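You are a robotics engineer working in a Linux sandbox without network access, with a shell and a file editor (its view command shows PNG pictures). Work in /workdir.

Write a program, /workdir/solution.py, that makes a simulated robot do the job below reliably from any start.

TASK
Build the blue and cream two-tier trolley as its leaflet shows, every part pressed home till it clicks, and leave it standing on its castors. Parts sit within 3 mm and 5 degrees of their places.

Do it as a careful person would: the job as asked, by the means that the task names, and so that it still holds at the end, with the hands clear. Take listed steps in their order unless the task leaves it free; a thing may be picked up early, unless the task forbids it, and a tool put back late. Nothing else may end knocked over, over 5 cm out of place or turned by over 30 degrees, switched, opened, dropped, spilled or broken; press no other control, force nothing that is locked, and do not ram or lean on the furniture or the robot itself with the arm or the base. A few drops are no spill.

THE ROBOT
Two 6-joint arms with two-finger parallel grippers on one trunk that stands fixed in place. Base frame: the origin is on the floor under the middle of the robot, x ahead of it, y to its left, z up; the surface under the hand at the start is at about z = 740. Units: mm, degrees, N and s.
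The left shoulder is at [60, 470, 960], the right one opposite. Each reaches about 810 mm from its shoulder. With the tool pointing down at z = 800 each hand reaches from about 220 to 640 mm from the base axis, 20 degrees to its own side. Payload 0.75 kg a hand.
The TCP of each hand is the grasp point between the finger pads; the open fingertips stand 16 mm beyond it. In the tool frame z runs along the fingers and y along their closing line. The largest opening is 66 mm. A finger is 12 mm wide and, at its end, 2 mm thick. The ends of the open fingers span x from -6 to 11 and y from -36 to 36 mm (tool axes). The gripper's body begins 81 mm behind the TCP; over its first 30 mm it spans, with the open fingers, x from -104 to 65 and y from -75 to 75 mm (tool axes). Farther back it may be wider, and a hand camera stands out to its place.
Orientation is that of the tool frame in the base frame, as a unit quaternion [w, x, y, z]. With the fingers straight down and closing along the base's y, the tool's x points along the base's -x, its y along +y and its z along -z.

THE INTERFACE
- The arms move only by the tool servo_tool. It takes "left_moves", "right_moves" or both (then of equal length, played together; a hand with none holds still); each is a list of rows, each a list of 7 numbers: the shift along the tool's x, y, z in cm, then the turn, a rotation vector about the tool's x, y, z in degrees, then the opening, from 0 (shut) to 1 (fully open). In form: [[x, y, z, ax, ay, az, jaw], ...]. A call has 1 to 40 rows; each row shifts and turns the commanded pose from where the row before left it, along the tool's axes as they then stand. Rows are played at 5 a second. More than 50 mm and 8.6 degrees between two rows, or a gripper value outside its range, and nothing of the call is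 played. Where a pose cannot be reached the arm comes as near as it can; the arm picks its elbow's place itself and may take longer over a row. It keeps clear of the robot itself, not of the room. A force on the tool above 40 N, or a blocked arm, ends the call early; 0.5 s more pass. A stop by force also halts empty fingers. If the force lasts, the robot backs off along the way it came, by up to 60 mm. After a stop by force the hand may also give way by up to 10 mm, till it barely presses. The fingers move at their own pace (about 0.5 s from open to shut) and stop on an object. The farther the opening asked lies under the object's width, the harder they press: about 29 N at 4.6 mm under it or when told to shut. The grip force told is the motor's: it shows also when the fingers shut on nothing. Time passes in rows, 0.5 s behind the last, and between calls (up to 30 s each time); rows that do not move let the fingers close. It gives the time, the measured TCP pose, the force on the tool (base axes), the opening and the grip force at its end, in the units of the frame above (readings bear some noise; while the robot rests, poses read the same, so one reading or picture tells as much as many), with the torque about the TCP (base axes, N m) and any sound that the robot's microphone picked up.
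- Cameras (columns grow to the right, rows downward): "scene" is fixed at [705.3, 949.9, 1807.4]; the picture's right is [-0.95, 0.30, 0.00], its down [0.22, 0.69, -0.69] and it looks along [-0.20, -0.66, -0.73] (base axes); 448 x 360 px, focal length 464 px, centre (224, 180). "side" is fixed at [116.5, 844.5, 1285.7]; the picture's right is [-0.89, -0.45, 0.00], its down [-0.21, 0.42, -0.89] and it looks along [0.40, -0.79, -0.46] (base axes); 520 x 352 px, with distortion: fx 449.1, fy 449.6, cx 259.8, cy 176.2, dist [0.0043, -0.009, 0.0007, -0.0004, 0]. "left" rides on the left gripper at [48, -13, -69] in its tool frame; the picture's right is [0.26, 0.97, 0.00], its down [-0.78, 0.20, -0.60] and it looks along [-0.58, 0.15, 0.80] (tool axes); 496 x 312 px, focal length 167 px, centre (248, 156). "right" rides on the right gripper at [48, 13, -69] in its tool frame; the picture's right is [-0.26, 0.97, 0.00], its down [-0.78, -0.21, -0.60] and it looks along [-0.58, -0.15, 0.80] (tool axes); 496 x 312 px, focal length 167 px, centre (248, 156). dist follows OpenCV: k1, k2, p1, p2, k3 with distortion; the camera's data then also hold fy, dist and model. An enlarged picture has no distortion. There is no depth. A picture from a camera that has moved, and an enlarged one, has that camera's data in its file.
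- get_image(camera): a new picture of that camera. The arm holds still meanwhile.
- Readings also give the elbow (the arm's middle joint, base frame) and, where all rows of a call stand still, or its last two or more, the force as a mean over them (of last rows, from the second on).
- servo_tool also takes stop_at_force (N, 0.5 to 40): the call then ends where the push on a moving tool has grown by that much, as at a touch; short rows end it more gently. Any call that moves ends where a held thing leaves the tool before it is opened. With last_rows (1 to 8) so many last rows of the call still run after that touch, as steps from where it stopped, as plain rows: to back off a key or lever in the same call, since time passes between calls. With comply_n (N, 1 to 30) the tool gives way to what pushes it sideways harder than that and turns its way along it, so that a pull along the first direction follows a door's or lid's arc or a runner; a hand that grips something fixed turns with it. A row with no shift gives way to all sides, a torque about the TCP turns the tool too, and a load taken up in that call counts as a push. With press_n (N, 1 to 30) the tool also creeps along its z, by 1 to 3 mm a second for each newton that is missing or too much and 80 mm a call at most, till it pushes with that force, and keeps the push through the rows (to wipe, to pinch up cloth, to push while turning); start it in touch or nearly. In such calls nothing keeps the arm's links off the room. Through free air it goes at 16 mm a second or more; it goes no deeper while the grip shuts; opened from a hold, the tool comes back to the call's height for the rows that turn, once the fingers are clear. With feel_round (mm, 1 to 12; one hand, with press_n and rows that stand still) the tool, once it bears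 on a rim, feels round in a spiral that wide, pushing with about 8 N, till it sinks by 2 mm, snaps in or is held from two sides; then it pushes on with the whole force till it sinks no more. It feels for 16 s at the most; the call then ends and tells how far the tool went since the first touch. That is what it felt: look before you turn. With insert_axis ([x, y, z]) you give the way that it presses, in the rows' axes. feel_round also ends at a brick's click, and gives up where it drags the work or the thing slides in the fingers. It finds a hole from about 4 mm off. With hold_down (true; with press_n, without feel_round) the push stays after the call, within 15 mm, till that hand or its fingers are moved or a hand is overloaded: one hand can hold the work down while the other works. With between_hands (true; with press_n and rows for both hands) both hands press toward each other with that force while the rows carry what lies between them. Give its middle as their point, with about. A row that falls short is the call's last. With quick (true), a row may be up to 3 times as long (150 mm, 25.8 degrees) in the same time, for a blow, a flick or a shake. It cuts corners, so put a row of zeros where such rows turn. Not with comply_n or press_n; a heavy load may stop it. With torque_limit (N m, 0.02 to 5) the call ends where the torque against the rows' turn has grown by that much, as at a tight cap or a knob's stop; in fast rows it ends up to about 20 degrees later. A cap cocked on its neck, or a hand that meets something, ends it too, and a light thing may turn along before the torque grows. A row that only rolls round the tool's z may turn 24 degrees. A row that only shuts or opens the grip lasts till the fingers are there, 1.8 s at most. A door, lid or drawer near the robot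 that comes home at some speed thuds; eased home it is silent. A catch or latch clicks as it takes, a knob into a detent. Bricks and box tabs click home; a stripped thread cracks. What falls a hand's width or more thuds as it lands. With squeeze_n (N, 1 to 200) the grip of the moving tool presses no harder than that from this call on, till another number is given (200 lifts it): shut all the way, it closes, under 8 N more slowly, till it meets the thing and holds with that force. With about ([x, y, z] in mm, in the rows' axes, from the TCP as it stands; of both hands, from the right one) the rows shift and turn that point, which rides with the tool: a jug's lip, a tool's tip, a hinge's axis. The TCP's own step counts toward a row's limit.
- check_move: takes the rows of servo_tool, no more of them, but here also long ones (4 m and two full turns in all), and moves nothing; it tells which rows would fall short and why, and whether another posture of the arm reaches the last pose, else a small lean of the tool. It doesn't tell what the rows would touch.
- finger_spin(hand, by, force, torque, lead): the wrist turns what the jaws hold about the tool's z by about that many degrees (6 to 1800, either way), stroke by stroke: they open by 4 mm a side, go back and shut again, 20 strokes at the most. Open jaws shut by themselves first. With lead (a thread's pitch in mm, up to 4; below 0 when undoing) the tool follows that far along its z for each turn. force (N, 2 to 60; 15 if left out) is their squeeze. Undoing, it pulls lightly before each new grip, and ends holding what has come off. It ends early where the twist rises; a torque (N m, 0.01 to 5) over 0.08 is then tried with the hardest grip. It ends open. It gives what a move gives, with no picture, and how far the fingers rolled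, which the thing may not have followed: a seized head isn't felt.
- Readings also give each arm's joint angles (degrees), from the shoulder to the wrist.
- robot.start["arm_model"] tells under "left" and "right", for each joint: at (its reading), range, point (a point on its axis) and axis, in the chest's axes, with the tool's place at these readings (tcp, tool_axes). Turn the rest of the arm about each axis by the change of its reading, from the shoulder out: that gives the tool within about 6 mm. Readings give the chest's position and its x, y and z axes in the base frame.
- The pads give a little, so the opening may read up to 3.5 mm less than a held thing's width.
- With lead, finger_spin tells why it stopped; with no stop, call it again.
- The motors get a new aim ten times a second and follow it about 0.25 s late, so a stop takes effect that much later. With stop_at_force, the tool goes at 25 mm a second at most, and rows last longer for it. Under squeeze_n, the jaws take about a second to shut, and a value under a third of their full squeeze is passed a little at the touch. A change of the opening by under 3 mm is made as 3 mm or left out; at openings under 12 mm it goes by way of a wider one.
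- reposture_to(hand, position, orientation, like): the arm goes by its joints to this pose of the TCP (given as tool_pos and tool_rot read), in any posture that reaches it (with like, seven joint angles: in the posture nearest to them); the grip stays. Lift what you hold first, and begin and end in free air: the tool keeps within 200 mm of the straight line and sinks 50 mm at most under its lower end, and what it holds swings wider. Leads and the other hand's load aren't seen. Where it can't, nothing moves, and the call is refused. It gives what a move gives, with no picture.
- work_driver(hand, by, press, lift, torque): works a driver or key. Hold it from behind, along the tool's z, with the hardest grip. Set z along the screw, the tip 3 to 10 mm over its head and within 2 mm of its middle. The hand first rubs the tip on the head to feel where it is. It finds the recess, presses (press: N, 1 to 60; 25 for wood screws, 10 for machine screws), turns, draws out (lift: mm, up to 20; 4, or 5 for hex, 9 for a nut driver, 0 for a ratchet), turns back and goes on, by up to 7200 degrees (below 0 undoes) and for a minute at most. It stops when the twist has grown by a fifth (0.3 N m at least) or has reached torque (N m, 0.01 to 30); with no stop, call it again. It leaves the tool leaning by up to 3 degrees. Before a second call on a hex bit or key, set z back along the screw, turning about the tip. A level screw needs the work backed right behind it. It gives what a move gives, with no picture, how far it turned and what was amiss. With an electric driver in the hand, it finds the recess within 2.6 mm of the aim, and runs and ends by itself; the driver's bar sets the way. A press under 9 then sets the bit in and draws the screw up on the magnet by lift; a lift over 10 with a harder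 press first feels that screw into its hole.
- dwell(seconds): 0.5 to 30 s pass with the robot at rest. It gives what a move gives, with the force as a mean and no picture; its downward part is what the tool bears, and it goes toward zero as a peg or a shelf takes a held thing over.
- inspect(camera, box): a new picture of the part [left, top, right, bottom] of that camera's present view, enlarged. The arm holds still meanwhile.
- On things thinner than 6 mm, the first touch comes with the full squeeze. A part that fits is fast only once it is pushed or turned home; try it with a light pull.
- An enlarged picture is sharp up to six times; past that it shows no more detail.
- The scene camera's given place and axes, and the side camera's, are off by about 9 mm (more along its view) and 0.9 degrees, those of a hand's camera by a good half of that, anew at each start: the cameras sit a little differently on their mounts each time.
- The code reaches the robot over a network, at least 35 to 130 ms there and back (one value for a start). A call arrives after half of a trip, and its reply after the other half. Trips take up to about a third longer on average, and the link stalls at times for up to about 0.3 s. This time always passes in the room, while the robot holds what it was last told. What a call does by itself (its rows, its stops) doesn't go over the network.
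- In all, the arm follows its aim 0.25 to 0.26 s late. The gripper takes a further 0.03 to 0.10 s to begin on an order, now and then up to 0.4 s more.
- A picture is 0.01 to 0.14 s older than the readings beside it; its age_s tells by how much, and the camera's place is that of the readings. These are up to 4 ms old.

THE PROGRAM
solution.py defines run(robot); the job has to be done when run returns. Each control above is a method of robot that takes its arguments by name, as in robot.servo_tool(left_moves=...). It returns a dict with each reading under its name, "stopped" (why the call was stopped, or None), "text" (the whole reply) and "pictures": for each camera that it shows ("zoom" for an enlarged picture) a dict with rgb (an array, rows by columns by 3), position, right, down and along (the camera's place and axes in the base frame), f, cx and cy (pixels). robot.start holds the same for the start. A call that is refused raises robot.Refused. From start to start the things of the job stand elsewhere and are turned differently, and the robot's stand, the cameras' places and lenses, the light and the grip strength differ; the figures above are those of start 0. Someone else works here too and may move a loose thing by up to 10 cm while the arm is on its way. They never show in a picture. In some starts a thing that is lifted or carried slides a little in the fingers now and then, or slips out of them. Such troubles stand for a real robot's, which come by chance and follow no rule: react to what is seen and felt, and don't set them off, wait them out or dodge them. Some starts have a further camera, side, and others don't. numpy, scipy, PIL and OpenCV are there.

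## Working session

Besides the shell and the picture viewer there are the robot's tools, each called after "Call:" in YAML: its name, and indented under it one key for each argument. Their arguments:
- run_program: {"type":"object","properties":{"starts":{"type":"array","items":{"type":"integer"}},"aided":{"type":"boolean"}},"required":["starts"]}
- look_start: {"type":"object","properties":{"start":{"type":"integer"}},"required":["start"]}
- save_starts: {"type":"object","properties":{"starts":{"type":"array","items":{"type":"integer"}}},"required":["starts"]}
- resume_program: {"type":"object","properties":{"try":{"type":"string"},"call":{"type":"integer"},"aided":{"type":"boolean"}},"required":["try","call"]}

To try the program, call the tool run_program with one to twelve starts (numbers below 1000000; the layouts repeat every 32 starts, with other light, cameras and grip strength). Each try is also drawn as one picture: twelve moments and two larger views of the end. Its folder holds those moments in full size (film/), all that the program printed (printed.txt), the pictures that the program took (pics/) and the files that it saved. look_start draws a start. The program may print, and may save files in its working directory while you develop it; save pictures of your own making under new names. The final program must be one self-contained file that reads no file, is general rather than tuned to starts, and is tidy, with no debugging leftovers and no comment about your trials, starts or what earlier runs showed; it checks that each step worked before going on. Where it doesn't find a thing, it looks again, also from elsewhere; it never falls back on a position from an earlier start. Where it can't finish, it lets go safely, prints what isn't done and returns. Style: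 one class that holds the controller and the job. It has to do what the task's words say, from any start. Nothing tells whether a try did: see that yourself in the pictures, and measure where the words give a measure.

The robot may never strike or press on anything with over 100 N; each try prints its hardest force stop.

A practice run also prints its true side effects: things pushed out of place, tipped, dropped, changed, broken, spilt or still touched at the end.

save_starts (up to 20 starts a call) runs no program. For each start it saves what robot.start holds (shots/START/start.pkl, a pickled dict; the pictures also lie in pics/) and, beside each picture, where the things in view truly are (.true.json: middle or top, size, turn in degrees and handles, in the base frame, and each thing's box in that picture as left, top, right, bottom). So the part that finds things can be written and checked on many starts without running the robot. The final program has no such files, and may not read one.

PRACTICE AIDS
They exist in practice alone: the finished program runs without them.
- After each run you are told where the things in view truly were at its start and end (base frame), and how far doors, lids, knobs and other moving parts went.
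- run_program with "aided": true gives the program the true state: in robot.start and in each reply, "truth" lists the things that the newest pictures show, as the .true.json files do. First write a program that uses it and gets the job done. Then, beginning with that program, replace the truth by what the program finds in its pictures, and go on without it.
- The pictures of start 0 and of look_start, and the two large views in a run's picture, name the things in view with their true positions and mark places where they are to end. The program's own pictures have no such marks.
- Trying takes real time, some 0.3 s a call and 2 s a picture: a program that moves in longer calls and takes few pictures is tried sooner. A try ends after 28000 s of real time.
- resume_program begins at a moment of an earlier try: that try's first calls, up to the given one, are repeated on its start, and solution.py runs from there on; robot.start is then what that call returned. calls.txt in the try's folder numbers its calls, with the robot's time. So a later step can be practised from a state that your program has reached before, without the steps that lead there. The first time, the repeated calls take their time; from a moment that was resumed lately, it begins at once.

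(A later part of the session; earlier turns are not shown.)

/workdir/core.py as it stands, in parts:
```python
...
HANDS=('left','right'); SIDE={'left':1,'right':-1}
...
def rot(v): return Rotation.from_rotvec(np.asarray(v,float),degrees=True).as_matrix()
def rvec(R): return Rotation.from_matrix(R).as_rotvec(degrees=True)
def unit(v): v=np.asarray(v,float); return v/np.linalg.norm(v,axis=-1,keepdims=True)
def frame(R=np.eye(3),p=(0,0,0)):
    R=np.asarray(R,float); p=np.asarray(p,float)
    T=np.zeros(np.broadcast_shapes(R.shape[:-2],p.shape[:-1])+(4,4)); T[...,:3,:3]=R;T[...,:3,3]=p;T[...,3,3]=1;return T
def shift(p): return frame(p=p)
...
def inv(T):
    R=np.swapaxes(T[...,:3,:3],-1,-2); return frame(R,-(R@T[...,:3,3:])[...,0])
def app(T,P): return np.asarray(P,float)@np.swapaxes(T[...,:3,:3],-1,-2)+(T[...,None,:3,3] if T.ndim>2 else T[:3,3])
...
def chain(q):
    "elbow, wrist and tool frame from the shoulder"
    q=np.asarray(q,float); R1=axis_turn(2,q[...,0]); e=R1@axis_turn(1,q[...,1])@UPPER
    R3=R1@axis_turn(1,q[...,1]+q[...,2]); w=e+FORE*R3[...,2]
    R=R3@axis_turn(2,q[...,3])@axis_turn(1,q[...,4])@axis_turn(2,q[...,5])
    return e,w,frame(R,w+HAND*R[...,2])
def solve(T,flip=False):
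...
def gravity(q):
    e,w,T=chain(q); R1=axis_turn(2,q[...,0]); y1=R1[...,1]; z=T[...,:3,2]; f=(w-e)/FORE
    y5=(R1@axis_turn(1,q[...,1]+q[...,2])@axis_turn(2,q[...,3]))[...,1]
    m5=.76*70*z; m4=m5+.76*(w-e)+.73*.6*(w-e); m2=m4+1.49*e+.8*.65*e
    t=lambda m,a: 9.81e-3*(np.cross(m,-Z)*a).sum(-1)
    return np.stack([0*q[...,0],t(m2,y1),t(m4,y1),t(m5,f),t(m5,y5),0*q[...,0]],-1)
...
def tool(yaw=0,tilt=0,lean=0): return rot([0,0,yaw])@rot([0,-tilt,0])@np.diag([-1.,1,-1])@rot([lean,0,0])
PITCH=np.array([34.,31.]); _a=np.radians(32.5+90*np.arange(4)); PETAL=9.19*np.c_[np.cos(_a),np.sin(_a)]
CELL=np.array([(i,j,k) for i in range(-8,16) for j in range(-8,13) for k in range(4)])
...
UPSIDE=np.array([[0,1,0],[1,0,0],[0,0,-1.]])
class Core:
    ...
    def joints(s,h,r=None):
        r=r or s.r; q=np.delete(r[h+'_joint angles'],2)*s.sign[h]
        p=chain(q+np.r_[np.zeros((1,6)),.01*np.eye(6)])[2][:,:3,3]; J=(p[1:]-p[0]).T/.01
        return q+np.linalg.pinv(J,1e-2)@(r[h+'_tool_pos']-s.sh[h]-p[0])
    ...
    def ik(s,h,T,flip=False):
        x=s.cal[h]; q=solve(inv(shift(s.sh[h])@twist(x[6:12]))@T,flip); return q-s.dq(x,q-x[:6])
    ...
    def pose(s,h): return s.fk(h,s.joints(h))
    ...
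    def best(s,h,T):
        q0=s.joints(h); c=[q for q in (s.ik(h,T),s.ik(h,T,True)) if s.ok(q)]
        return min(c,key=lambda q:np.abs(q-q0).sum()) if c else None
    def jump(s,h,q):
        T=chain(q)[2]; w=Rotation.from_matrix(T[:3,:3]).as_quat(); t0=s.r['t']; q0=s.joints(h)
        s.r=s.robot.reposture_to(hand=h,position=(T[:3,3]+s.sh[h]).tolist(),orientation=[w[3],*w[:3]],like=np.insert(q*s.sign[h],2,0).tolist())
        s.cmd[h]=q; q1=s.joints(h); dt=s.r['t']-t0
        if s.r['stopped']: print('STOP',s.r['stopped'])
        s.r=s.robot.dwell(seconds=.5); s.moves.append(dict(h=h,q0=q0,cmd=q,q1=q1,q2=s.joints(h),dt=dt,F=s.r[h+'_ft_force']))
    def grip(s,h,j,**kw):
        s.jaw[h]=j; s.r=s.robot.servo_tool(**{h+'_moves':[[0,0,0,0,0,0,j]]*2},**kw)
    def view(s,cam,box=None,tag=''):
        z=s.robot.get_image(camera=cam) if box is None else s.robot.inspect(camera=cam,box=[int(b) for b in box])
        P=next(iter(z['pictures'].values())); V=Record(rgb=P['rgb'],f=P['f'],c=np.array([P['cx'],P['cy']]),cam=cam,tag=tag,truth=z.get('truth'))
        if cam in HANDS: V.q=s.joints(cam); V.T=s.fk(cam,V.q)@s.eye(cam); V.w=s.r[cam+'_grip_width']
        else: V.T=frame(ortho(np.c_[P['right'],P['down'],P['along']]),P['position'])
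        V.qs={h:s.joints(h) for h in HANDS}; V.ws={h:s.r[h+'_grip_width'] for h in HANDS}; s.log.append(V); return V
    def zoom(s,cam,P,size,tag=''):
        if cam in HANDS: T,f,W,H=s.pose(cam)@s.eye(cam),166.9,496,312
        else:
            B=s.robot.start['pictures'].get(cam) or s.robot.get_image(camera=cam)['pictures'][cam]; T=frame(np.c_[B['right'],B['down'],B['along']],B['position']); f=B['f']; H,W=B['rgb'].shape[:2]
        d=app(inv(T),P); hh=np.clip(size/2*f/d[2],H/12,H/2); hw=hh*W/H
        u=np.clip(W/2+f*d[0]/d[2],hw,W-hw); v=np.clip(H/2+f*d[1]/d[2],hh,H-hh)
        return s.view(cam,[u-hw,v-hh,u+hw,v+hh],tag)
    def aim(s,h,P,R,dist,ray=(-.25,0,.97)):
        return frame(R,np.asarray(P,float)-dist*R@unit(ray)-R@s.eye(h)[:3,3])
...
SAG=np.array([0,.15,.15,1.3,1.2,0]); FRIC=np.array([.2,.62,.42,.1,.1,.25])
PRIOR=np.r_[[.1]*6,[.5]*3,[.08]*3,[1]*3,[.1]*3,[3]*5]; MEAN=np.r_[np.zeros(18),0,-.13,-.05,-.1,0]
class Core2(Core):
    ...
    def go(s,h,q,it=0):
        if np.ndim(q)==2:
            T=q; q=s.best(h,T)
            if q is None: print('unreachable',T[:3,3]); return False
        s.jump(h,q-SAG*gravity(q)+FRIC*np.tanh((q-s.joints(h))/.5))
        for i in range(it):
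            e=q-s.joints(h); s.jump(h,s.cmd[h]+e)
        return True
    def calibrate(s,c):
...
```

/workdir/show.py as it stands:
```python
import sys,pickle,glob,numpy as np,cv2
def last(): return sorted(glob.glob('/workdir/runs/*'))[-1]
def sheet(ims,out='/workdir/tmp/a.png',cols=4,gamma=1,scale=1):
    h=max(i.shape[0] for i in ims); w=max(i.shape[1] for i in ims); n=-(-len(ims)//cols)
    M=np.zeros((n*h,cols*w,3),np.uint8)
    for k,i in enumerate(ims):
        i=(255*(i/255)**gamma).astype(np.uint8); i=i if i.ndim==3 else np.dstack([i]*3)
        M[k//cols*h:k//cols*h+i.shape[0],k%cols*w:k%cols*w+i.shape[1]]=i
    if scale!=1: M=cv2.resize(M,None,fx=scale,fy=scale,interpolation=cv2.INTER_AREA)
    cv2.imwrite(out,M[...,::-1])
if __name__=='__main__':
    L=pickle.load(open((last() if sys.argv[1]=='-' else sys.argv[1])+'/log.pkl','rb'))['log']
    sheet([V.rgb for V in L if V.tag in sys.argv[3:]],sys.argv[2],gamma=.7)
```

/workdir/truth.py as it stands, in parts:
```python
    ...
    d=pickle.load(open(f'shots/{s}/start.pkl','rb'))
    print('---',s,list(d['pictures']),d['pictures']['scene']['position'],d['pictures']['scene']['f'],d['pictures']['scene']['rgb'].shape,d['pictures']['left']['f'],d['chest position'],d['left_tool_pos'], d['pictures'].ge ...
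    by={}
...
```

```bash
cd /workdir && sed -i 's/PITCH=np.array(\[34.,31.\])/PITCH=np.array([33.84,30.82])/; s/PETAL=9.19\*/PETAL=9.15*/; s/MEAN=np.r_\[np.zeros(18),0,-.13,-.05,-.1,0\]/MEAN=np.zeros(23)/; s/\[.1\]\*3,\[3\]\*5\]/[.1]*3,[300]*5]/' core.py
cat > core3.py <<'E'
from sil import *
import pickle
class Spy:
    def __init__(s,robot): s._r=robot; s.start=robot.start; s.Refused=robot.Refused; s.calls=[]
    def __getattr__(s,n):
        def f(**k):
            r=getattr(s._r,n)(**k); s.calls.append((n,k,{a:b for a,b in r.items() if a!='pictures'})); return r
        return f
def castor_truth(L,near):
    c=min((t for t in L if t['name']=='blue castor'),key=lambda t:np.linalg.norm(np.array(t['centre'])-near)); p=np.array(c['centre'])
    sw=min((t for t in L if 'swivel' in t['name']),key=lambda t:np.linalg.norm(np.array(t['pivot'])-p)); wh=[t for t in L if t['name']==sw['name'].replace('swivel','wheel')][0]
    z=unit(sw['axis']); d=np.array(wh['pivot'])-p; z=z*np.sign(z@d); x=unit(np.cross(wh['axis'],z)); x=x*np.sign(x@d)
    R=np.c_[x,np.cross(z,x),z]; return frame(R,(p-9*z+wh['pivot']-R@[8.5,0,36.3])/2)
class Core3(Core2):
    def __init__(s,robot): super().__init__(Spy(robot))
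    def cached(s,c):
        import os
        key='/workdir/tmp/cal_%d_%d.pkl'%(s.r['left_tool_pos'][0]*10,s.robot.start['pictures']['scene']['position'][0]*10)
        if os.path.exists(key):
            s.cal=pickle.load(open(key,'rb')); s.tray=frame(UPSIDE,[c[0],c[1],774])
            for h in HANDS: s.go(h,s.park[h])
        else: s.calibrate(c); pickle.dump(s.cal,open(key,'wb'))
    def near(s,h,T):
        q0=s.joints(h); return min((s.ik(h,T),s.ik(h,T,True)),key=lambda q:np.abs(q-q0).sum())
    def rows(s,h,qc,n):
        A=chain(s.cmd[h])[2]; B=chain(qc)[2]; D=inv(A)@B; v=rvec(D[:3,:3]); Ts=[frame(rot(v*k/n),D[:3,3]*k/n) for k in range(n+1)]
        return [[*((inv(a)@b)[:3,3]/10),*rvec((inv(a)@b)[:3,:3]),s.jaw[h]] for a,b in zip(Ts,Ts[1:])]
    def line(s,h,T,step=10,still=2,**kw):
        q=s.near(h,T); q0=s.joints(h); qc=q-SAG*gravity(q)+FRIC*np.tanh((q-q0)/.15)
        D=inv(s.pose(h))@T; n=int(np.clip(max(np.linalg.norm(D[:3,3])/step,np.linalg.norm(rvec(D[:3,:3]))/4)+1,1,36))
        s.r=s.robot.servo_tool(**{h+'_moves':s.rows(h,qc,n)+[[0]*6+[s.jaw[h]]]*still},**kw); s.cmd[h]=qc
        return s.err(h,T)
    def err(s,h,T): P=s.pose(h); return np.r_[P[:3,3]-T[:3,3],rvec(P[:3,:3]@T[:3,:3].T)]
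    def say(s,h,*a): print(*a,'| p',s.pose(h)[:3,3],'F',np.array(s.r[h+'_ft_force']),'w',s.r[h+'_grip_width'],s.r['stopped'] or '',[l for l in s.r['text'].split('\n') if not l.startswith(('left','right','chest','t:','truth'))])
    def save(s): pickle.dump(dict(log=s.log,moves=s.moves,cal=s.cal,start=s.robot.start,calls=s.robot.calls),open('log.pkl','wb'))
E
cat > solution.py <<'E'
import sys; sys.path.insert(0,'/workdir')
from core3 import *
def run(robot):
    s=Core3(robot)
    try: job(s,robot)
    finally: s.save()
def job(s,robot):
    T=[t for t in robot.start['truth'] if t['name']=='blue trolley tray'][0]; c=np.array(T['centre'])
    s.cached(c); h='left'
    p=np.array([366,138,749.])
    s.go(h,s.aim(h,p,tool(-45),150)); V=s.zoom(h,p,100,'a'); C=castor_truth(V.truth,p); print(C)
    # grasp: closing along castor y
    phi=45; best=None
    for sg in (1,-1):
        z=rot([0,-phi,0])@-Z
        if (C[:3,:3]@z)[2]>-.7: z=rot([0,phi,0])@-Z
        G=frame(np.c_[np.cross(sg*Y,z),sg*Y,z],[8.5,0,36.3])@shift([-2.5,0,-6]); q=s.best(h,C@G)
        print(sg,q)
        if q is not None and (best is None or abs(q[5])<best[0]): best=(abs(q[5]),G)
    G=best[1]; s.grip(h,40/66)
    s.go(h,C@G@shift([0,0,-50])); print(s.line(h,C@G@shift([0,0,-25]))); print(s.line(h,C@G)); s.zoom(h,app(C,[0,0,20]),110,'a')
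    s.grip(h,0); s.say(h,'shut'); s.grip(h,0); s.say(h,'shut'); s.zoom(h,app(C,[0,0,20]),110,'a')
    print(s.line(h,shift([0,0,70])@C@G)); 
    def look():
        V=s.zoom(h,app(s.pose(h),[0,0,20]),110,'a'); K=inv(s.pose(h))@castor_truth(V.truth,s.pose(h)[:3,3])@G; print('inhand',K[:3,3],rvec(K[:3,:3])); return K@inv(G)
    look()
    hole=app(s.tray,[140.3,-79.5,0]); print(hole)
    cand=[]
    for a in range(0,360,10):
        H=frame(rot([0,0,a]),hole); q=s.best(h,H@shift([0,0,20])@G)
        if q is not None: cand.append((abs(q[3])+.3*abs(q[5]),a,q))
    _,a,q=min(cand); print(a,q); H=frame(rot([0,0,a]),hole)
    s.go(h,H@shift([0,0,40])@G); K=look(); G=inv(K) if 0 else G
    print(s.line(h,H@shift([0,0,15])@G)); print(s.line(h,H@shift([0,0,4])@G)); look()
    o='right'; s.go(o,s.aim(o,hole+[0,0,10],tool(60,55),300)); s.zoom(o,hole+[0,0,15],90,'a')
    for z in (0,-4,-8,-12,-16,-20,-24,-28,-32):
        e=s.line(h,H@shift([0,0,z])@G); s.say(h,z,e); s.zoom(o,hole+[0,0,15],90,'a')
    s.grip(h,.6); s.line(h,H@shift([0,0,40])@G); s.zoom(o,hole+[0,0,15],90,'a')
E
```

```text
(no output)
```

Call:
run_program:
  starts: [0]
  aided: true

```text
start 0: the program crashed; ended at 81 s after 83 calls; force stops 0; side effects: trolley castor3 wheel is still touched; picture: runs/008_start0/film.png
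truly, at the start (base frame, mm): blue trolley tray middle [500.0, 10.0, 757.0], turned -90.0 degrees; blue castor middle [653.0, 357.0, 749.0], turned -80.0 degrees; blue castor middle [557.0, 454.0, 749.0], turned -161.0 degrees; blue castor middle [470.0, 187.0, 749.0], turned -168.0 degrees; blue castor middle [366.0, 138.0, 749.0], turned -135.0 degrees; cream tube middle [520.0, 388.0, 762.0], turned -90.0 degrees; cream tube middle [520.0, 343.0, 762.0], turned -90.0 degrees; cream tube middle [520.0, 298.0, 762.0], turned -90.0 degrees; cream tube middle [520.0, 253.0, 762.0], turned -90.0 degrees; cream trolley tray middle [480.0, -361.0, 757.0], turned -6.0 degrees; blue end cap middle [575.0, 190.0, 749.0], turned 80.0 degrees; blue end cap middle [374.0, 17.0, 749.0], turned -43.0 degrees; blue end cap middle [395.0, -175.0, 749.0], turned 48.0 degrees; blue end cap middle [269.0, -2.0, 749.0], turned 119.0 degrees; fourth blue castor swivel middle [382.0, 154.0, 755.0], turned to 0.3 degrees (shut 0.0, open 360.0); fourth blue castor wheel middle [386.0, 158.0, 756.0], turned to -2.8 degrees (shut 0.0, open 360.0)
truly, at the end (base frame, mm): blue trolley tray middle [506.0, 5.0, 757.0], turned -91.0 degrees; blue castor middle [653.0, 357.0, 749.0], turned -80.0 degrees; blue castor middle [557.0, 454.0, 749.0], turned -161.0 degrees; blue castor middle [470.0, 187.0, 749.0], turned -168.0 degrees; blue castor middle [385.0, 161.0, 789.0], turned -135.0 degrees; cream tube middle [520.0, 388.0, 762.0], turned -90.0 degrees; cream tube middle [520.0, 343.0, 762.0], turned -90.0 degrees; cream tube middle [520.0, 298.0, 762.0], turned -90.0 degrees; cream tube middle [520.0, 253.0, 762.0], turned -90.0 degrees; cream trolley tray middle [480.0, -361.0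, 757.0], turned -6.0 degrees; blue end cap middle [575.0, 190.0, 749.0], turned 80.0 degrees; blue end cap middle [374.0, 17.0, 749.0], turned -43.0 degrees; blue end cap middle [395.0, -175.0, 749.0], turned 48.0 degrees; blue end cap middle [269.0, -2.0, 749.0], turned 119.0 degrees; fourth blue castor wheel middle [384.0, 159.0, 818.0], turned to -70.3 degrees (shut 0.0, open 360.0); fourth blue castor swivel middle [384.0, 159.0, 812.0], turned to 0.0 degrees (shut 0.0, open 360.0)
truly, parts that move: fourth blue castor swivel turns from 0 (shut) to 360 (open) degrees: 0.3 at the start, 0 to 0.3 on the way, 0 at the end; fourth blue castor wheel turns from 0 (shut) to 360 (open) degrees: -2.8 at the start, -70.3 to 10.6 on the way, -70.3 at the end; third blue castor swivel turns from 0 (shut) to 360 (open) degrees: 0.3 at the start, 0.3 to 0.3 on the way, 0.3 at the end; third blue castor wheel turns from 0 (shut) to 360 (open) degrees: -1.9 at the start, -1.9 to -1.9 on the way, -1.9 at the end
left 10 rms 0.24
right 7 rms 0.17
[[  0.36  -0.71   0.6  360.88]
 [  0.37   0.7    0.61 132.63]
 [ -0.85  -0.     0.52 744.37]
 [  0.     0.     0.     1.  ]]
1 [-35.59  39.42  91.99 -19.64  55.05 -73.65]
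-1 [-36.19  39.17  92.18 -19.69  54.96 105.79]
[-0.6   0.55 -0.26 -0.16  0.35  0.35]
[ 5.3  -0.35 12.21 -0.9  -0.56  0.44]
shut | p [391.1  159.64 767.92] F [-0.3  2.1 13. ] w 22.5  []
shut | p [391.1  159.64 767.93] F [ 0.3  1.2 12.4] w 22.5  []
[-0.75  1.84 -1.48  0.28  0.22  0.24]
inhand [7.69 0.17 9.4 ] [ -0.71 -80.62   0.04]
[420.5 150.3 774. ]
320 [-40.09  22.29 119.95  -8.36  -4.02   2.52]
Traceback (most recent call last):
  File "solution.py", line 5, in run
    try: job(s,robot)
         ~~~^^^^^^^^^
  File "solution.py", line 33, in job
    s.go(h,H@shift([0,0,40])@G); K=look(); G=inv(K) if 0 else G
    ~~~~^^^^^^^^^^^^^^^^^^^^^^^
  File "/workdir/core.py", line 168, in go
    s.jump(h,q-SAG*gravity(q)+FRIC*np.tanh((q-s.joints(h))/.5))
    ~~~~~~^^^^^^^^^^^^^^^^^^^^^^^^^^^^^^^^^^^^^^^^^^^^^^^^^^^^^
  File "/workdir/core.py", line 135, in jump
    s.r=s.robot.reposture_to(hand=h,position=(T[:3,3]+s.sh[h]).tolist(),orientation=[w[3],*w[:3]],like=np.insert(q*s.sign[h],2,0).tolist())
        ~~~~~~~~~~~~~~~~~~~~^^^^^^^^^^^^^^^^^^^^^^^^^^^^^^^^^^^^^^^^^^^^^^^^^^^^^^^^^^^^^^^^^^^^^^^^^^^^^^^^^^^^^^^^^^^^^^^^^^^^^^^^^^^^^^^
  File "/workdir/core3.py", line 7, in f
    r=getattr(s._r,n)(**k); s.calls.append((n,k,{a:b for a,b in r.items() if a!='pictures'})); return r
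Refused: it found no way there; nothing moved
```

```bash
cd /workdir && python3 show.py - tmp/a.png a
```

```text
(no output)
```

View /workdir/tmp/a.png

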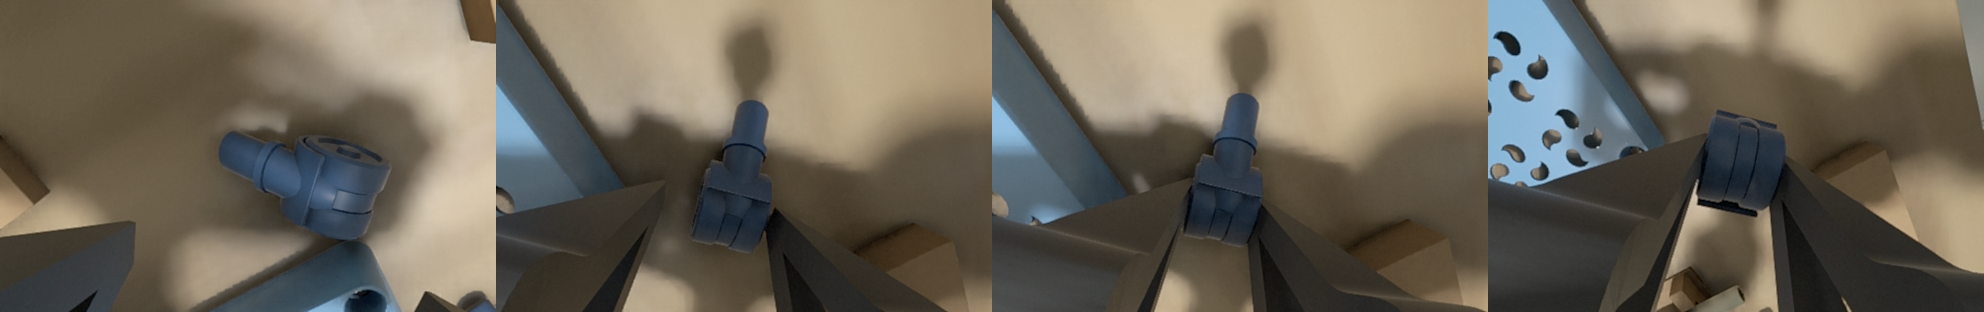

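```bash
cd /workdir
cat > solution.py <<'E'
import sys; sys.path.insert(0,'/workdir')
from core3 import *
def run(robot):
    s=Core3(robot)
    try: job(s,robot)
    finally: s.save()
def job(s,robot):
    T=[t for t in robot.start['truth'] if t['name']=='blue trolley tray'][0]; c=np.array(T['centre'])
    s.cached(c); h='left'
    p=np.array([557,454,749.])
    s.go(h,s.aim(h,p,tool(0),150)); V=s.zoom(h,p,100,'b'); C=castor_truth(V.truth,p); W=app(C,[8.5,0,36.3]); print(W)
    y=C[:3,1]; best=None
    for sg in (1,-1):
        G=frame(np.c_[np.cross(sg*y,-Z),sg*y,-Z],W)@shift([-2.5,0,-6]); q=s.best(h,G)
        if q is not None and (best is None or abs(q[5])<best[0]): best=(abs(q[5]),G,sg)
    _,G,sg=best; s.grip(h,40/66)
    s.go(h,G@shift([0,0,-50])); print(s.line(h,G@shift([0,0,-25]))); print(s.line(h,G)); s.zoom(h,app(C,[0,0,20]),110,'a')
    s.grip(h,0); s.say(h,'shut'); A=app(inv(s.pose(h)),W); print('axle',A,sg)
    print(s.line(h,shift([0,0,90])@G)); 
    def look():
        V=s.zoom(h,app(s.pose(h),[0,0,20]),110,'a'); K=inv(s.pose(h))@castor_truth(V.truth,s.pose(h)[:3,3]); print('inhand',app(K,[8.5,0,36.3]),K[:3,2])
    look()
    hole=app(s.tray,[140.3,-79.5,0]); R=tool(-42,10); fx=np.cross(sg*R[:,1],Z); fy=np.cross(Z,fx)
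    at=lambda dx,dy,dz: frame(R,hole+fx*(8.5+dx)+fy*dy+Z*(36.3+dz))@shift(-A)
    s.go(h,at(-25,0,30)); look()
    o='right'; s.go(o,s.aim(o,hole+[0,0,10],tool(55,58),290))
    def rep(l):
        d=app(s.pose(h),A)-hole; print(l,np.array([d@fx-8.5,d@fy,d[2]-36.3]).round(1),np.array(s.r[h+'_ft_force']),s.r['stopped'] or '',[l for l in s.r['text'].split('\n') if 'ound' in l or 'click' in l])
    pic=lambda: s.zoom(o,hole+[0,0,15],90,'a')
    for dy in (0,):
        s.line(h,at(-22,dy,8)); 
        for dx,dz in ((-20,3),(-12,1.5),(-6,0),(0,-2),(1,-5),(0,-8),(0,-11),(0,-14),(0,-18),(0,-22),(0,-26),(0,-30),(0,-34)):
            s.line(h,at(dx,dy,dz),step=3); rep((dx,dy,dz)); pic()
    print(s.r['text'][:1500])
    s.grip(h,.6); s.line(h,at(0,0,30)); pic()
E
```

```text
(no output)
```

Call:
run_program:
  starts: [0]
  aided: true

```text
start 0: the program ran to its end; ended at 51 s after 51 calls; force stops 0; side effects: none; picture: runs/009_start0/film.png
truly, at the start (base frame, mm): blue trolley tray middle [500.0, 10.0, 757.0], turned -90.0 degrees; blue castor middle [653.0, 357.0, 749.0], turned -80.0 degrees; blue castor middle [557.0, 454.0, 749.0], turned -161.0 degrees; blue castor middle [470.0, 187.0, 749.0], turned -168.0 degrees; blue castor middle [366.0, 138.0, 749.0], turned -135.0 degrees; cream tube middle [520.0, 388.0, 762.0], turned -90.0 degrees; cream tube middle [520.0, 343.0, 762.0], turned -90.0 degrees; cream tube middle [520.0, 298.0, 762.0], turned -90.0 degrees; cream tube middle [520.0, 253.0, 762.0], turned -90.0 degrees; cream trolley tray middle [480.0, -361.0, 757.0], turned -6.0 degrees; blue end cap middle [575.0, 190.0, 749.0], turned 80.0 degrees; blue end cap middle [374.0, 17.0, 749.0], turned -43.0 degrees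; blue end cap middle [395.0, -175.0, 749.0], turned 48.0 degrees; blue end cap middle [269.0, -2.0, 749.0], turned 119.0 degrees; fourth blue castor swivel middle [382.0, 154.0, 755.0], turned to 0.3 degrees (shut 0.0, open 360.0); fourth blue castor wheel middle [386.0, 158.0, 756.0], turned to -2.8 degrees (shut 0.0, open 360.0)
truly, at the end (base frame, mm): blue trolley tray middle [500.0, 8.0, 757.0], turned -90.0 degrees; blue castor middle [653.0, 357.0, 749.0], turned -80.0 degrees; blue castor middle [421.0, 148.0, 769.0], turned 149.0 degrees; blue castor middle [470.0, 187.0, 749.0], turned -168.0 degrees; blue castor middle [366.0, 138.0, 749.0], turned -135.0 degrees; cream tube middle [520.0, 388.0, 762.0], turned -90.0 degrees; cream tube middle [520.0, 343.0, 762.0], turned -90.0 degrees; cream tube middle [520.0, 298.0, 762.0], turned -90.0 degrees; cream tube middle [520.0, 253.0, 762.0], turned -90.0 degrees; cream trolley tray middle [480.0, -361.0, 757.0], turned -6.0 degrees; blue end cap middle [575.0, 190.0, 749.0], turned 80.0 degrees; blue end cap middle [374.0, 17.0, 749.0], turned -43.0 degrees; blue end cap middle [395.0, -175.0, 749.0], turned 48.0 degrees; blue end cap middle [269.0, -2.0, 749.0], turned 119.0 degrees; second blue castor wheel middle [428.0, 142.0, 797.0], turned to -51.6 degrees (shut 0.0, open 360.0); second blue castor swivel middle [426.0, 144.0, 791.0], turned to -12.0 degrees (shut 0.0, open 360.0)
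truly, parts that move: fourth blue castor swivel turns from 0 (shut) to 360 (open) degrees: 0.3 at the start, 0.3 to 0.3 on the way, 0.3 at the end; fourth blue castor wheel turns from 0 (shut) to 360 (open) degrees: -2.8 at the start, -2.8 to -2.8 on the way, -2.8 at the end; second blue castor wheel turns from 0 (shut) to 360 (open) degrees: -1.9 at the start, -77.3 to -0.2 on the way, -51.6 at the end; second blue castor swivel turns from 0 (shut) to 360 (open) degrees: 0.3 at the start, -12.4 to 0.3 on the way, -12 at the end
[583.07 463.69 755.92]
[-0.51  0.28  0.46 -0.    0.    0.01]
[-0.12 -0.21  0.28 -0.1   0.1  -0.06]
shut | p [585.92 464.69 761.86] F [2.7 0.7 3.4] w 22.5  []
axle [3.04 0.02 5.93] 1
[-3.38  0.29 -0.87  0.09  0.39 -0.14]
inhand [2.82 0.15 6.27] [ 0.28 -0.   -0.96]
inhand [ 0.49 -0.99  7.02] [ 0.23  0.   -0.97]
(-20, 0, 3) [-20.2  -0.6   2.3] [-5.2  3.7  1.5]  []
(-12, 0, 1.5) [-12.5  -0.8   2.3] [-4.6  4.6  0.8]  []
(-6, 0, 0) [-5.5 -0.5  0.5] [-5.4  4.6  2. ]  []
(0, 0, -2) [ 0.4 -0.2 -1.5] [-6.   4.9  0.7]  []
(1, 0, -5) [ 0.7 -0.3 -6. ] [-3.1  3.   1.7]  []
(0, 0, -8) [-0.5 -0.  -8.4] [ 2.9 -1.1  0.4]  []
(0, 0, -11) [ -0.4  -0.3 -11.2] [-3.1  1.8  1.9]  []
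(0, 0, -14) [  1.5  -0.3 -12.9] [ 0.6 -1.   2.5]  []
(0, 0, -18) [  2.8  -0.3 -13.6] [-3.5  2.3  7.1]  []
(0, 0, -22) [  4.2  -0.2 -14.5] [-4.1  2.2 10.7]  []
(0, 0, -26) [  5.7   0.2 -14.9] [-1.3  0.4 14.1]  []
(0, 0, -30) [  6.9   0.1 -15.4] [-2.9  1.9 18.8]  []
(0, 0, -34) [  7.9  -0.2 -15.4] [-4.7  4.7 21.7]  []
t: 47.7
left_tool_pos: [436.3, 147.7, 799.5]
left_tool_rot: [0.066, 0.315, 0.946, -0.045]
left_ft_force: [-4.7, 4.7, 21.7]
left_mean force: [-5.06, 4.71, 21.13]
left_ft_torque: [0.08, -0.02, -0.02]
left_grip_width: 22.5
left_gripper_force: 28.9
left_joint angles: [39.7, 35.0, 0.0, 90.7, 2.8, 45.5, 1.1]
left_elbow: [230.0, 329.1, 1172.0]
right_tool_pos: [313.2, -10.4, 864.1]
right_tool_rot: [0.406, -0.422, 0.778, 0.229]
right_ft_force: [1.4, -1.2, 1.9]
right_mean force: [0.62, -1.0, 1.33]
right_ft_torque: [0.03, 0.05, -0.01]
right_grip_width: 66.0
right_gripper_force: 0.0
right_joint angles: [62.6, 23.4, 0.0, 118.1, 12.8, -17.4, -8.7]
right_elbow: [140.1, -316.0, 1212.0]
left joints allow a turn about the tool's z of: [170.0, -170.0]
chest position: [-0.5, -0.1, 960.1]
chest axes: [[1.0, 0.0, 0.0004], [0.0, 1.0, 0.0], [-0.0004, 0.0, 1.0]]
```

```bash
cd /workdir && python3 show.py - tmp/a.png a; head -c 2500 runs/009_start0/printed.txt
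```

```text
[583.07 463.69 755.92]
[-0.51  0.28  0.46 -0.    0.    0.01]
[-0.12 -0.21  0.28 -0.1   0.1  -0.06]
shut | p [585.92 464.69 761.86] F [2.7 0.7 3.4] w 22.5  []
axle [3.04 0.02 5.93] 1
[-3.38  0.29 -0.87  0.09  0.39 -0.14]
inhand [2.82 0.15 6.27] [ 0.28 -0.   -0.96]
inhand [ 0.49 -0.99  7.02] [ 0.23  0.   -0.97]
(-20, 0, 3) [-20.2  -0.6   2.3] [-5.2  3.7  1.5]  []
(-12, 0, 1.5) [-12.5  -0.8   2.3] [-4.6  4.6  0.8]  []
(-6, 0, 0) [-5.5 -0.5  0.5] [-5.4  4.6  2. ]  []
(0, 0, -2) [ 0.4 -0.2 -1.5] [-6.   4.9  0.7]  []
(1, 0, -5) [ 0.7 -0.3 -6. ] [-3.1  3.   1.7]  []
(0, 0, -8) [-0.5 -0.  -8.4] [ 2.9 -1.1  0.4]  []
(0, 0, -11) [ -0.4  -0.3 -11.2] [-3.1  1.8  1.9]  []
(0, 0, -14) [  1.5  -0.3 -12.9] [ 0.6 -1.   2.5]  []
(0, 0, -18) [  2.8  -0.3 -13.6] [-3.5  2.3  7.1]  []
(0, 0, -22) [  4.2  -0.2 -14.5] [-4.1  2.2 10.7]  []
(0, 0, -26) [  5.7   0.2 -14.9] [-1.3  0.4 14.1]  []
(0, 0, -30) [  6.9   0.1 -15.4] [-2.9  1.9 18.8]  []
(0, 0, -34) [  7.9  -0.2 -15.4] [-4.7  4.7 21.7]  []
t: 47.7
left_tool_pos: [436.3, 147.7, 799.5]
left_tool_rot: [0.066, 0.315, 0.946, -0.045]
left_ft_force: [-4.7, 4.7, 21.7]
left_mean force: [-5.06, 4.71, 21.13]
left_ft_torque: [0.08, -0.02, -0.02]
left_grip_width: 22.5
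left_gripper_force: 28.9
left_joint angles: [39.7, 35.0, 0.0, 90.7, 2.8, 45.5, 1.1]
left_elbow: [230.0, 329.1, 1172.0]
right_tool_pos: [313.2, -10.4, 864.1]
right_tool_rot: [0.406, -0.422, 0.778, 0.229]
right_ft_force: [1.4, -1.2, 1.9]
right_mean force: [0.62, -1.0, 1.33]
right_ft_torque: [0.03, 0.05, -0.01]
right_grip_width: 66.0
right_gripper_force: 0.0
right_joint angles: [62.6, 23.4, 0.0, 118.1, 12.8, -17.4, -8.7]
right_elbow: [140.1, -316.0, 1212.0]
left joints allow a turn about the tool's z of: [170.0, -170.0]
chest position: [-0.5, -0.1, 960.1]
chest axes: [[1.0, 0.0, 0.0004], [0.0, 1.0, 0.0], [-0.0004, 0.0, 1.0]]
```

View /workdir/tmp/a.png

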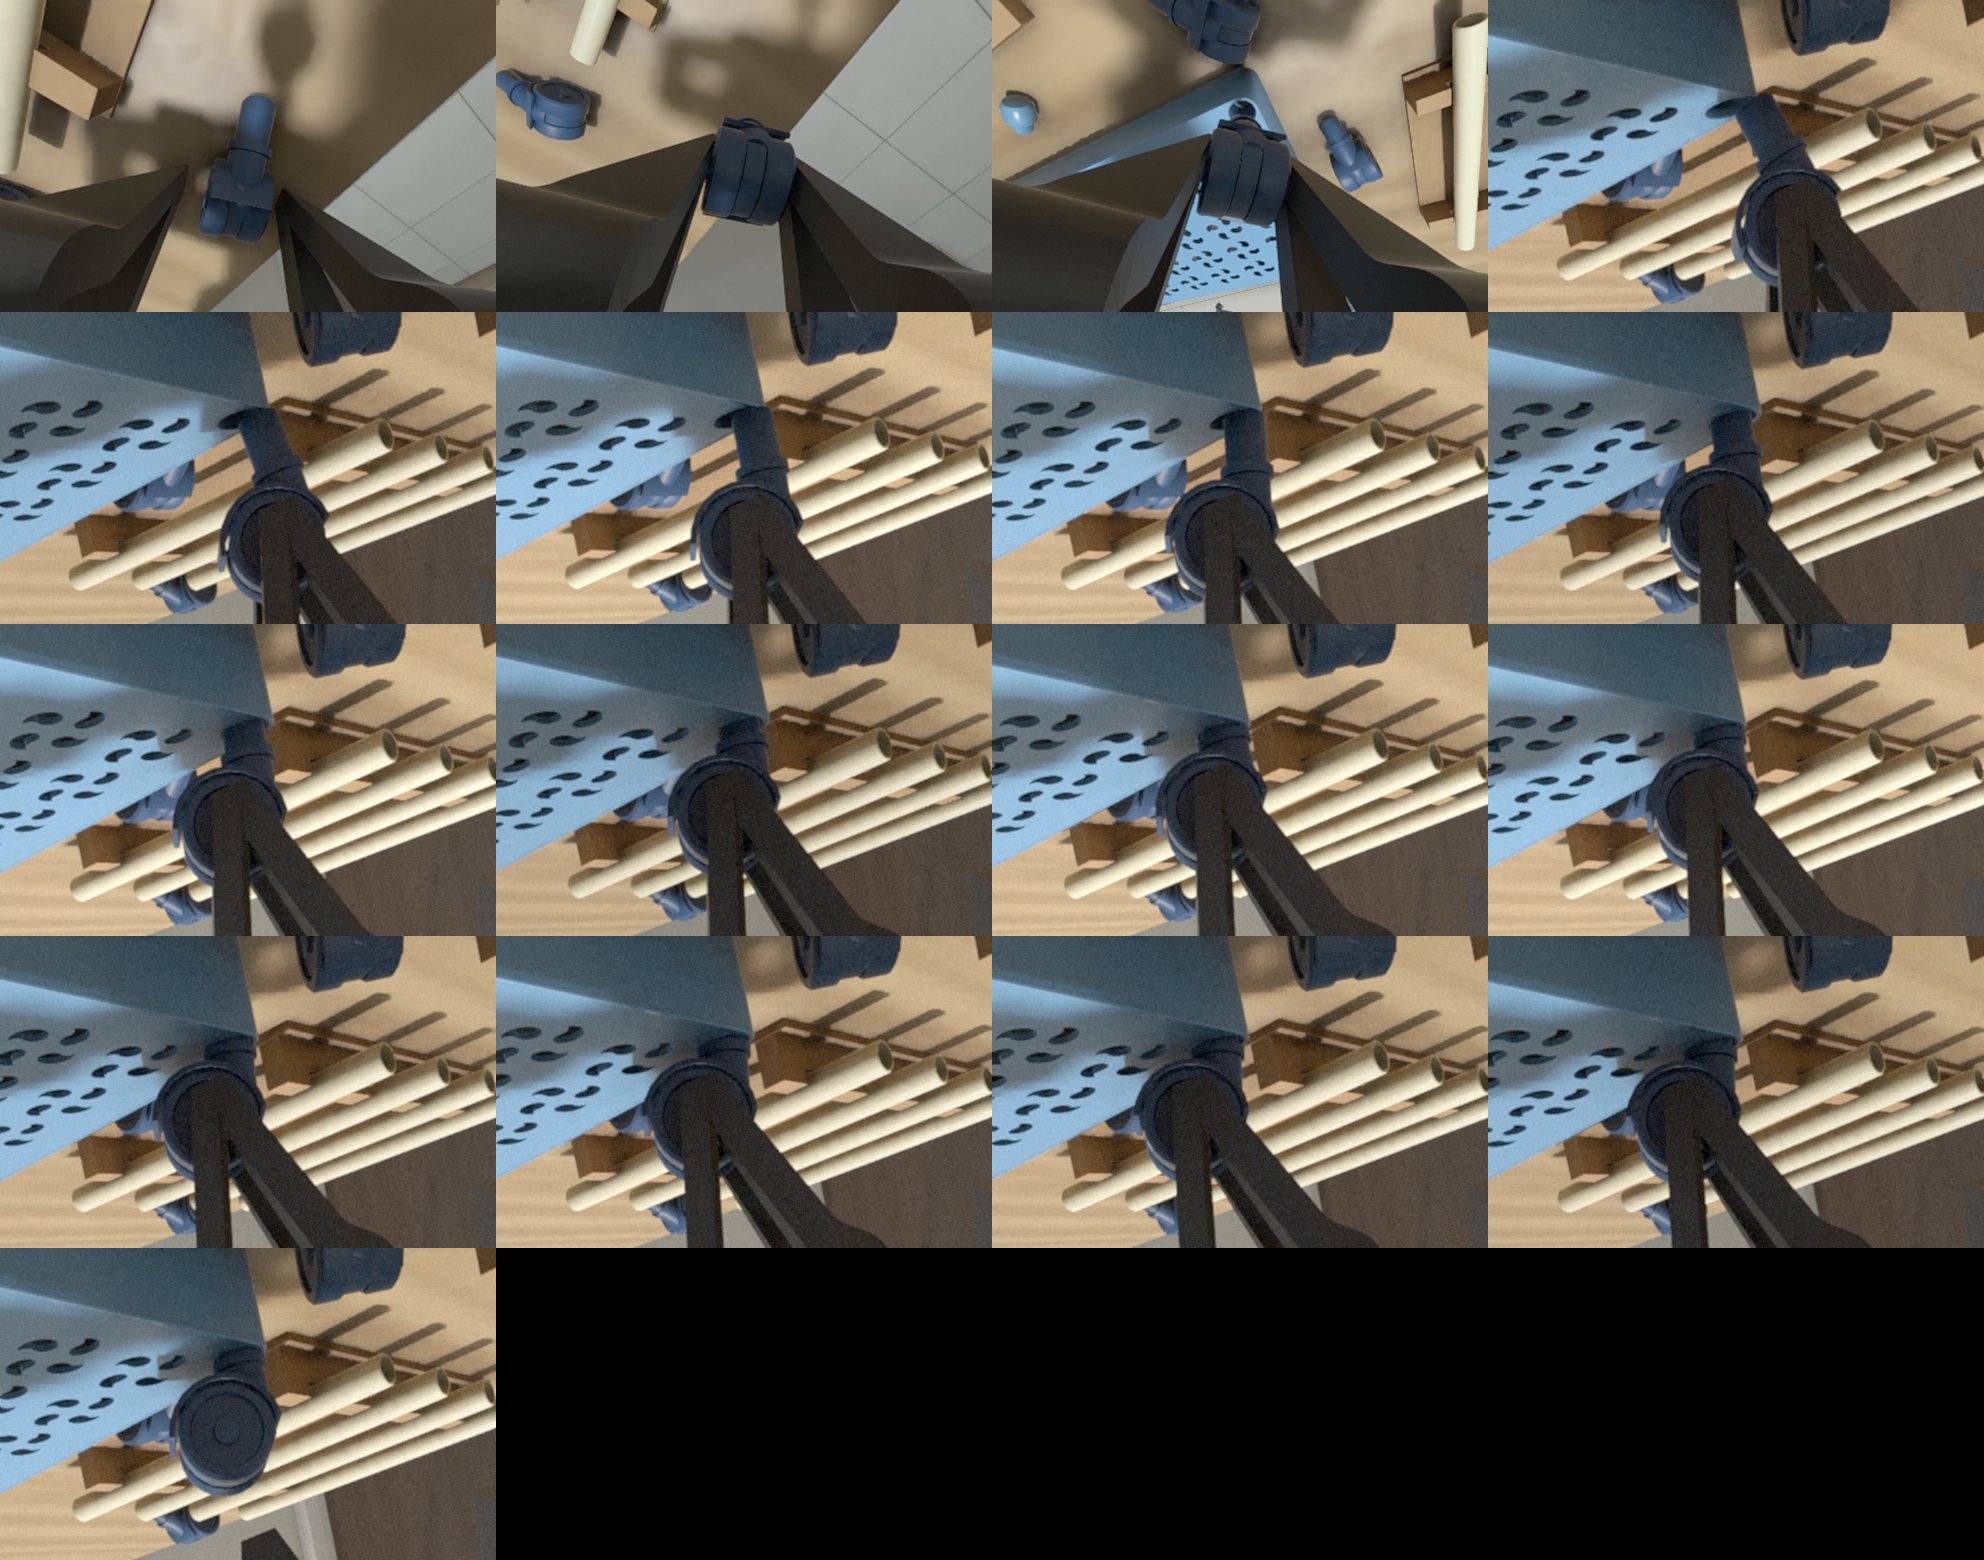

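```bash
cd /workdir && cat > tmp/stiff.py <<'E'
import sys,pickle; sys.path.insert(0,'.')
from core3 import *
class R0: start={}
s=Core(R0)
def jac(q):
    T=chain(q+np.r_[np.zeros((1,6)),.01*np.eye(6)])[2]
    return np.c_[(T[1:,:3,3]-T[0,:3,3])/1000/np.radians(.01),rvec(T[1:,:3,:3]@T[0,:3,:3].T)/.01].T
rows=[]
for run in sys.argv[1:]:
    D=pickle.load(open(run+'/log.pkl','rb')); cmd={}
    for n,k,r in D['calls']:
        if n=='reposture_to': h=k['hand']; cmd[h]=np.delete(k['like'],2)*s.sign[h]; continue
        if n=='servo_tool':
            h=[a for a in HANDS if a+'_moves' in k][0]; T=chain(cmd[h])[2]
            for w in k[h+'_moves']: T=T@frame(rot(w[3:6]),10*np.array(w[:3]))
            cmd[h]=min((solve(T),solve(T,True)),key=lambda q:np.abs(q-cmd[h]).sum())
        elif n!='dwell': continue
        q=s.joints(h,r); tau=jac(q).T@np.r_[r.get(h+'_mean force',r[h+'_ft_force']),r[h+'_ft_torque']]
        rows.append((cmd[h]-q,tau,gravity(q),q))
d,tau,g,q=(np.array([a[i] for a in rows]) for i in range(4))
for j in range(6):
    A=np.c_[-tau[:,j],-g[:,j]]; x=np.linalg.lstsq(A,d[:,j],rcond=None)[0]; print(j,x.round(3).tolist(),'res',np.std(A@x-d[:,j]).round(3),'spread',np.std(d[:,j]).round(2),np.abs(tau[:,j]).max().round(2),np.median(np.abs(tau[:,j])).round(2))
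print(np.c_[d,tau][-18:])
E
python3 tmp/stiff.py runs/008_start0 runs/009_start0
```

```text
0 [0.158, 0.0] res 0.203 spread 0.21 1.26 0.14
1 [0.222, 0.122] res 0.57 spread 0.8 9.32 0.9
2 [0.212, 0.132] res 0.305 spread 0.52 3.84 1.75
3 [0.069, 1.343] res 0.255 spread 0.28 0.24 0.09
4 [0.026, 0.885] res 0.267 spread 0.28 2.84 1.04
5 [2.927, 0.0] res 0.288 spread 0.34 0.12 0.05
[[-0.08 -1.79 -0.17  0.12 -0.05  0.02  0.05  0.28 -2.05 -0.08 -1.4  -0.05]
 [ 0.26 -0.34 -0.14  0.26 -0.3  -0.43 -0.62 -1.17 -0.89  0.07 -0.41  0.03]
 [ 0.22 -0.56 -0.6  -0.03 -0.16 -0.14 -0.18  0.08  1.41  0.04  0.97  0.07]
 [ 0.22 -0.65 -0.54 -0.18 -0.64  0.2  -0.06  0.34  1.98  0.1   1.26  0.06]
 [ 0.21 -0.35 -0.81 -0.15 -0.27  0.12 -0.06  0.52  2.23  0.11  1.25  0.08]
 [ 0.2  -0.53 -0.58 -0.14 -0.3   0.26 -0.08  0.21  1.99  0.07  1.27  0.08]
 [ 0.16 -0.49 -0.69 -0.26 -0.17  0.42 -0.07  0.27  2.05 -0.04  1.3  -0.04]
 [ 0.19 -0.59 -0.5  -0.3  -0.19  0.41 -0.1  -0.12  1.19 -0.03  0.94 -0.03]
 [ 0.14 -0.92 -0.13 -0.19 -0.13  0.32 -0.19 -0.78 -1.17 -0.06 -0.45 -0.  ]
 [ 0.09 -0.5  -0.5  -0.15 -0.26  0.26 -0.14 -0.28  0.73 -0.05  0.63 -0.02]
 [ 0.13 -0.38 -0.26 -0.15  0.16  0.07 -0.1  -0.97 -0.68 -0.1  -0.08 -0.08]
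 [ 0.14 -0.06 -0.06 -0.15  0.06 -0.11 -0.07 -2.76 -0.57  0.01  0.42  0.04]
 [ 0.14  0.21  0.27 -0.16 -0.15  0.05 -0.28 -4.6  -1.28 -0.07  0.59  0.07]
 [ 0.05  0.53  0.46  0.01 -0.29 -0.04  0.02 -6.49 -3.02 -0.07  0.04 -0.04]
 [-0.05  0.98  0.38  0.15 -0.18 -0.19  0.23 -8.75 -3.84  0.01  0.16  0.02]
 [-0.01  1.4   0.45  0.17 -0.41 -0.18  0.12 -9.32 -3.2   0.03  0.75  0.03]
 [-0.09  0.23  0.31  0.24 -0.35 -0.18  0.15 -5.44 -1.97 -0.1   0.28  0.  ]
 [-0.14 -1.95 -1.01  0.21  0.21 -0.11 -0.02  1.79  0.92  0.06 -0.06 -0.  ]]
```

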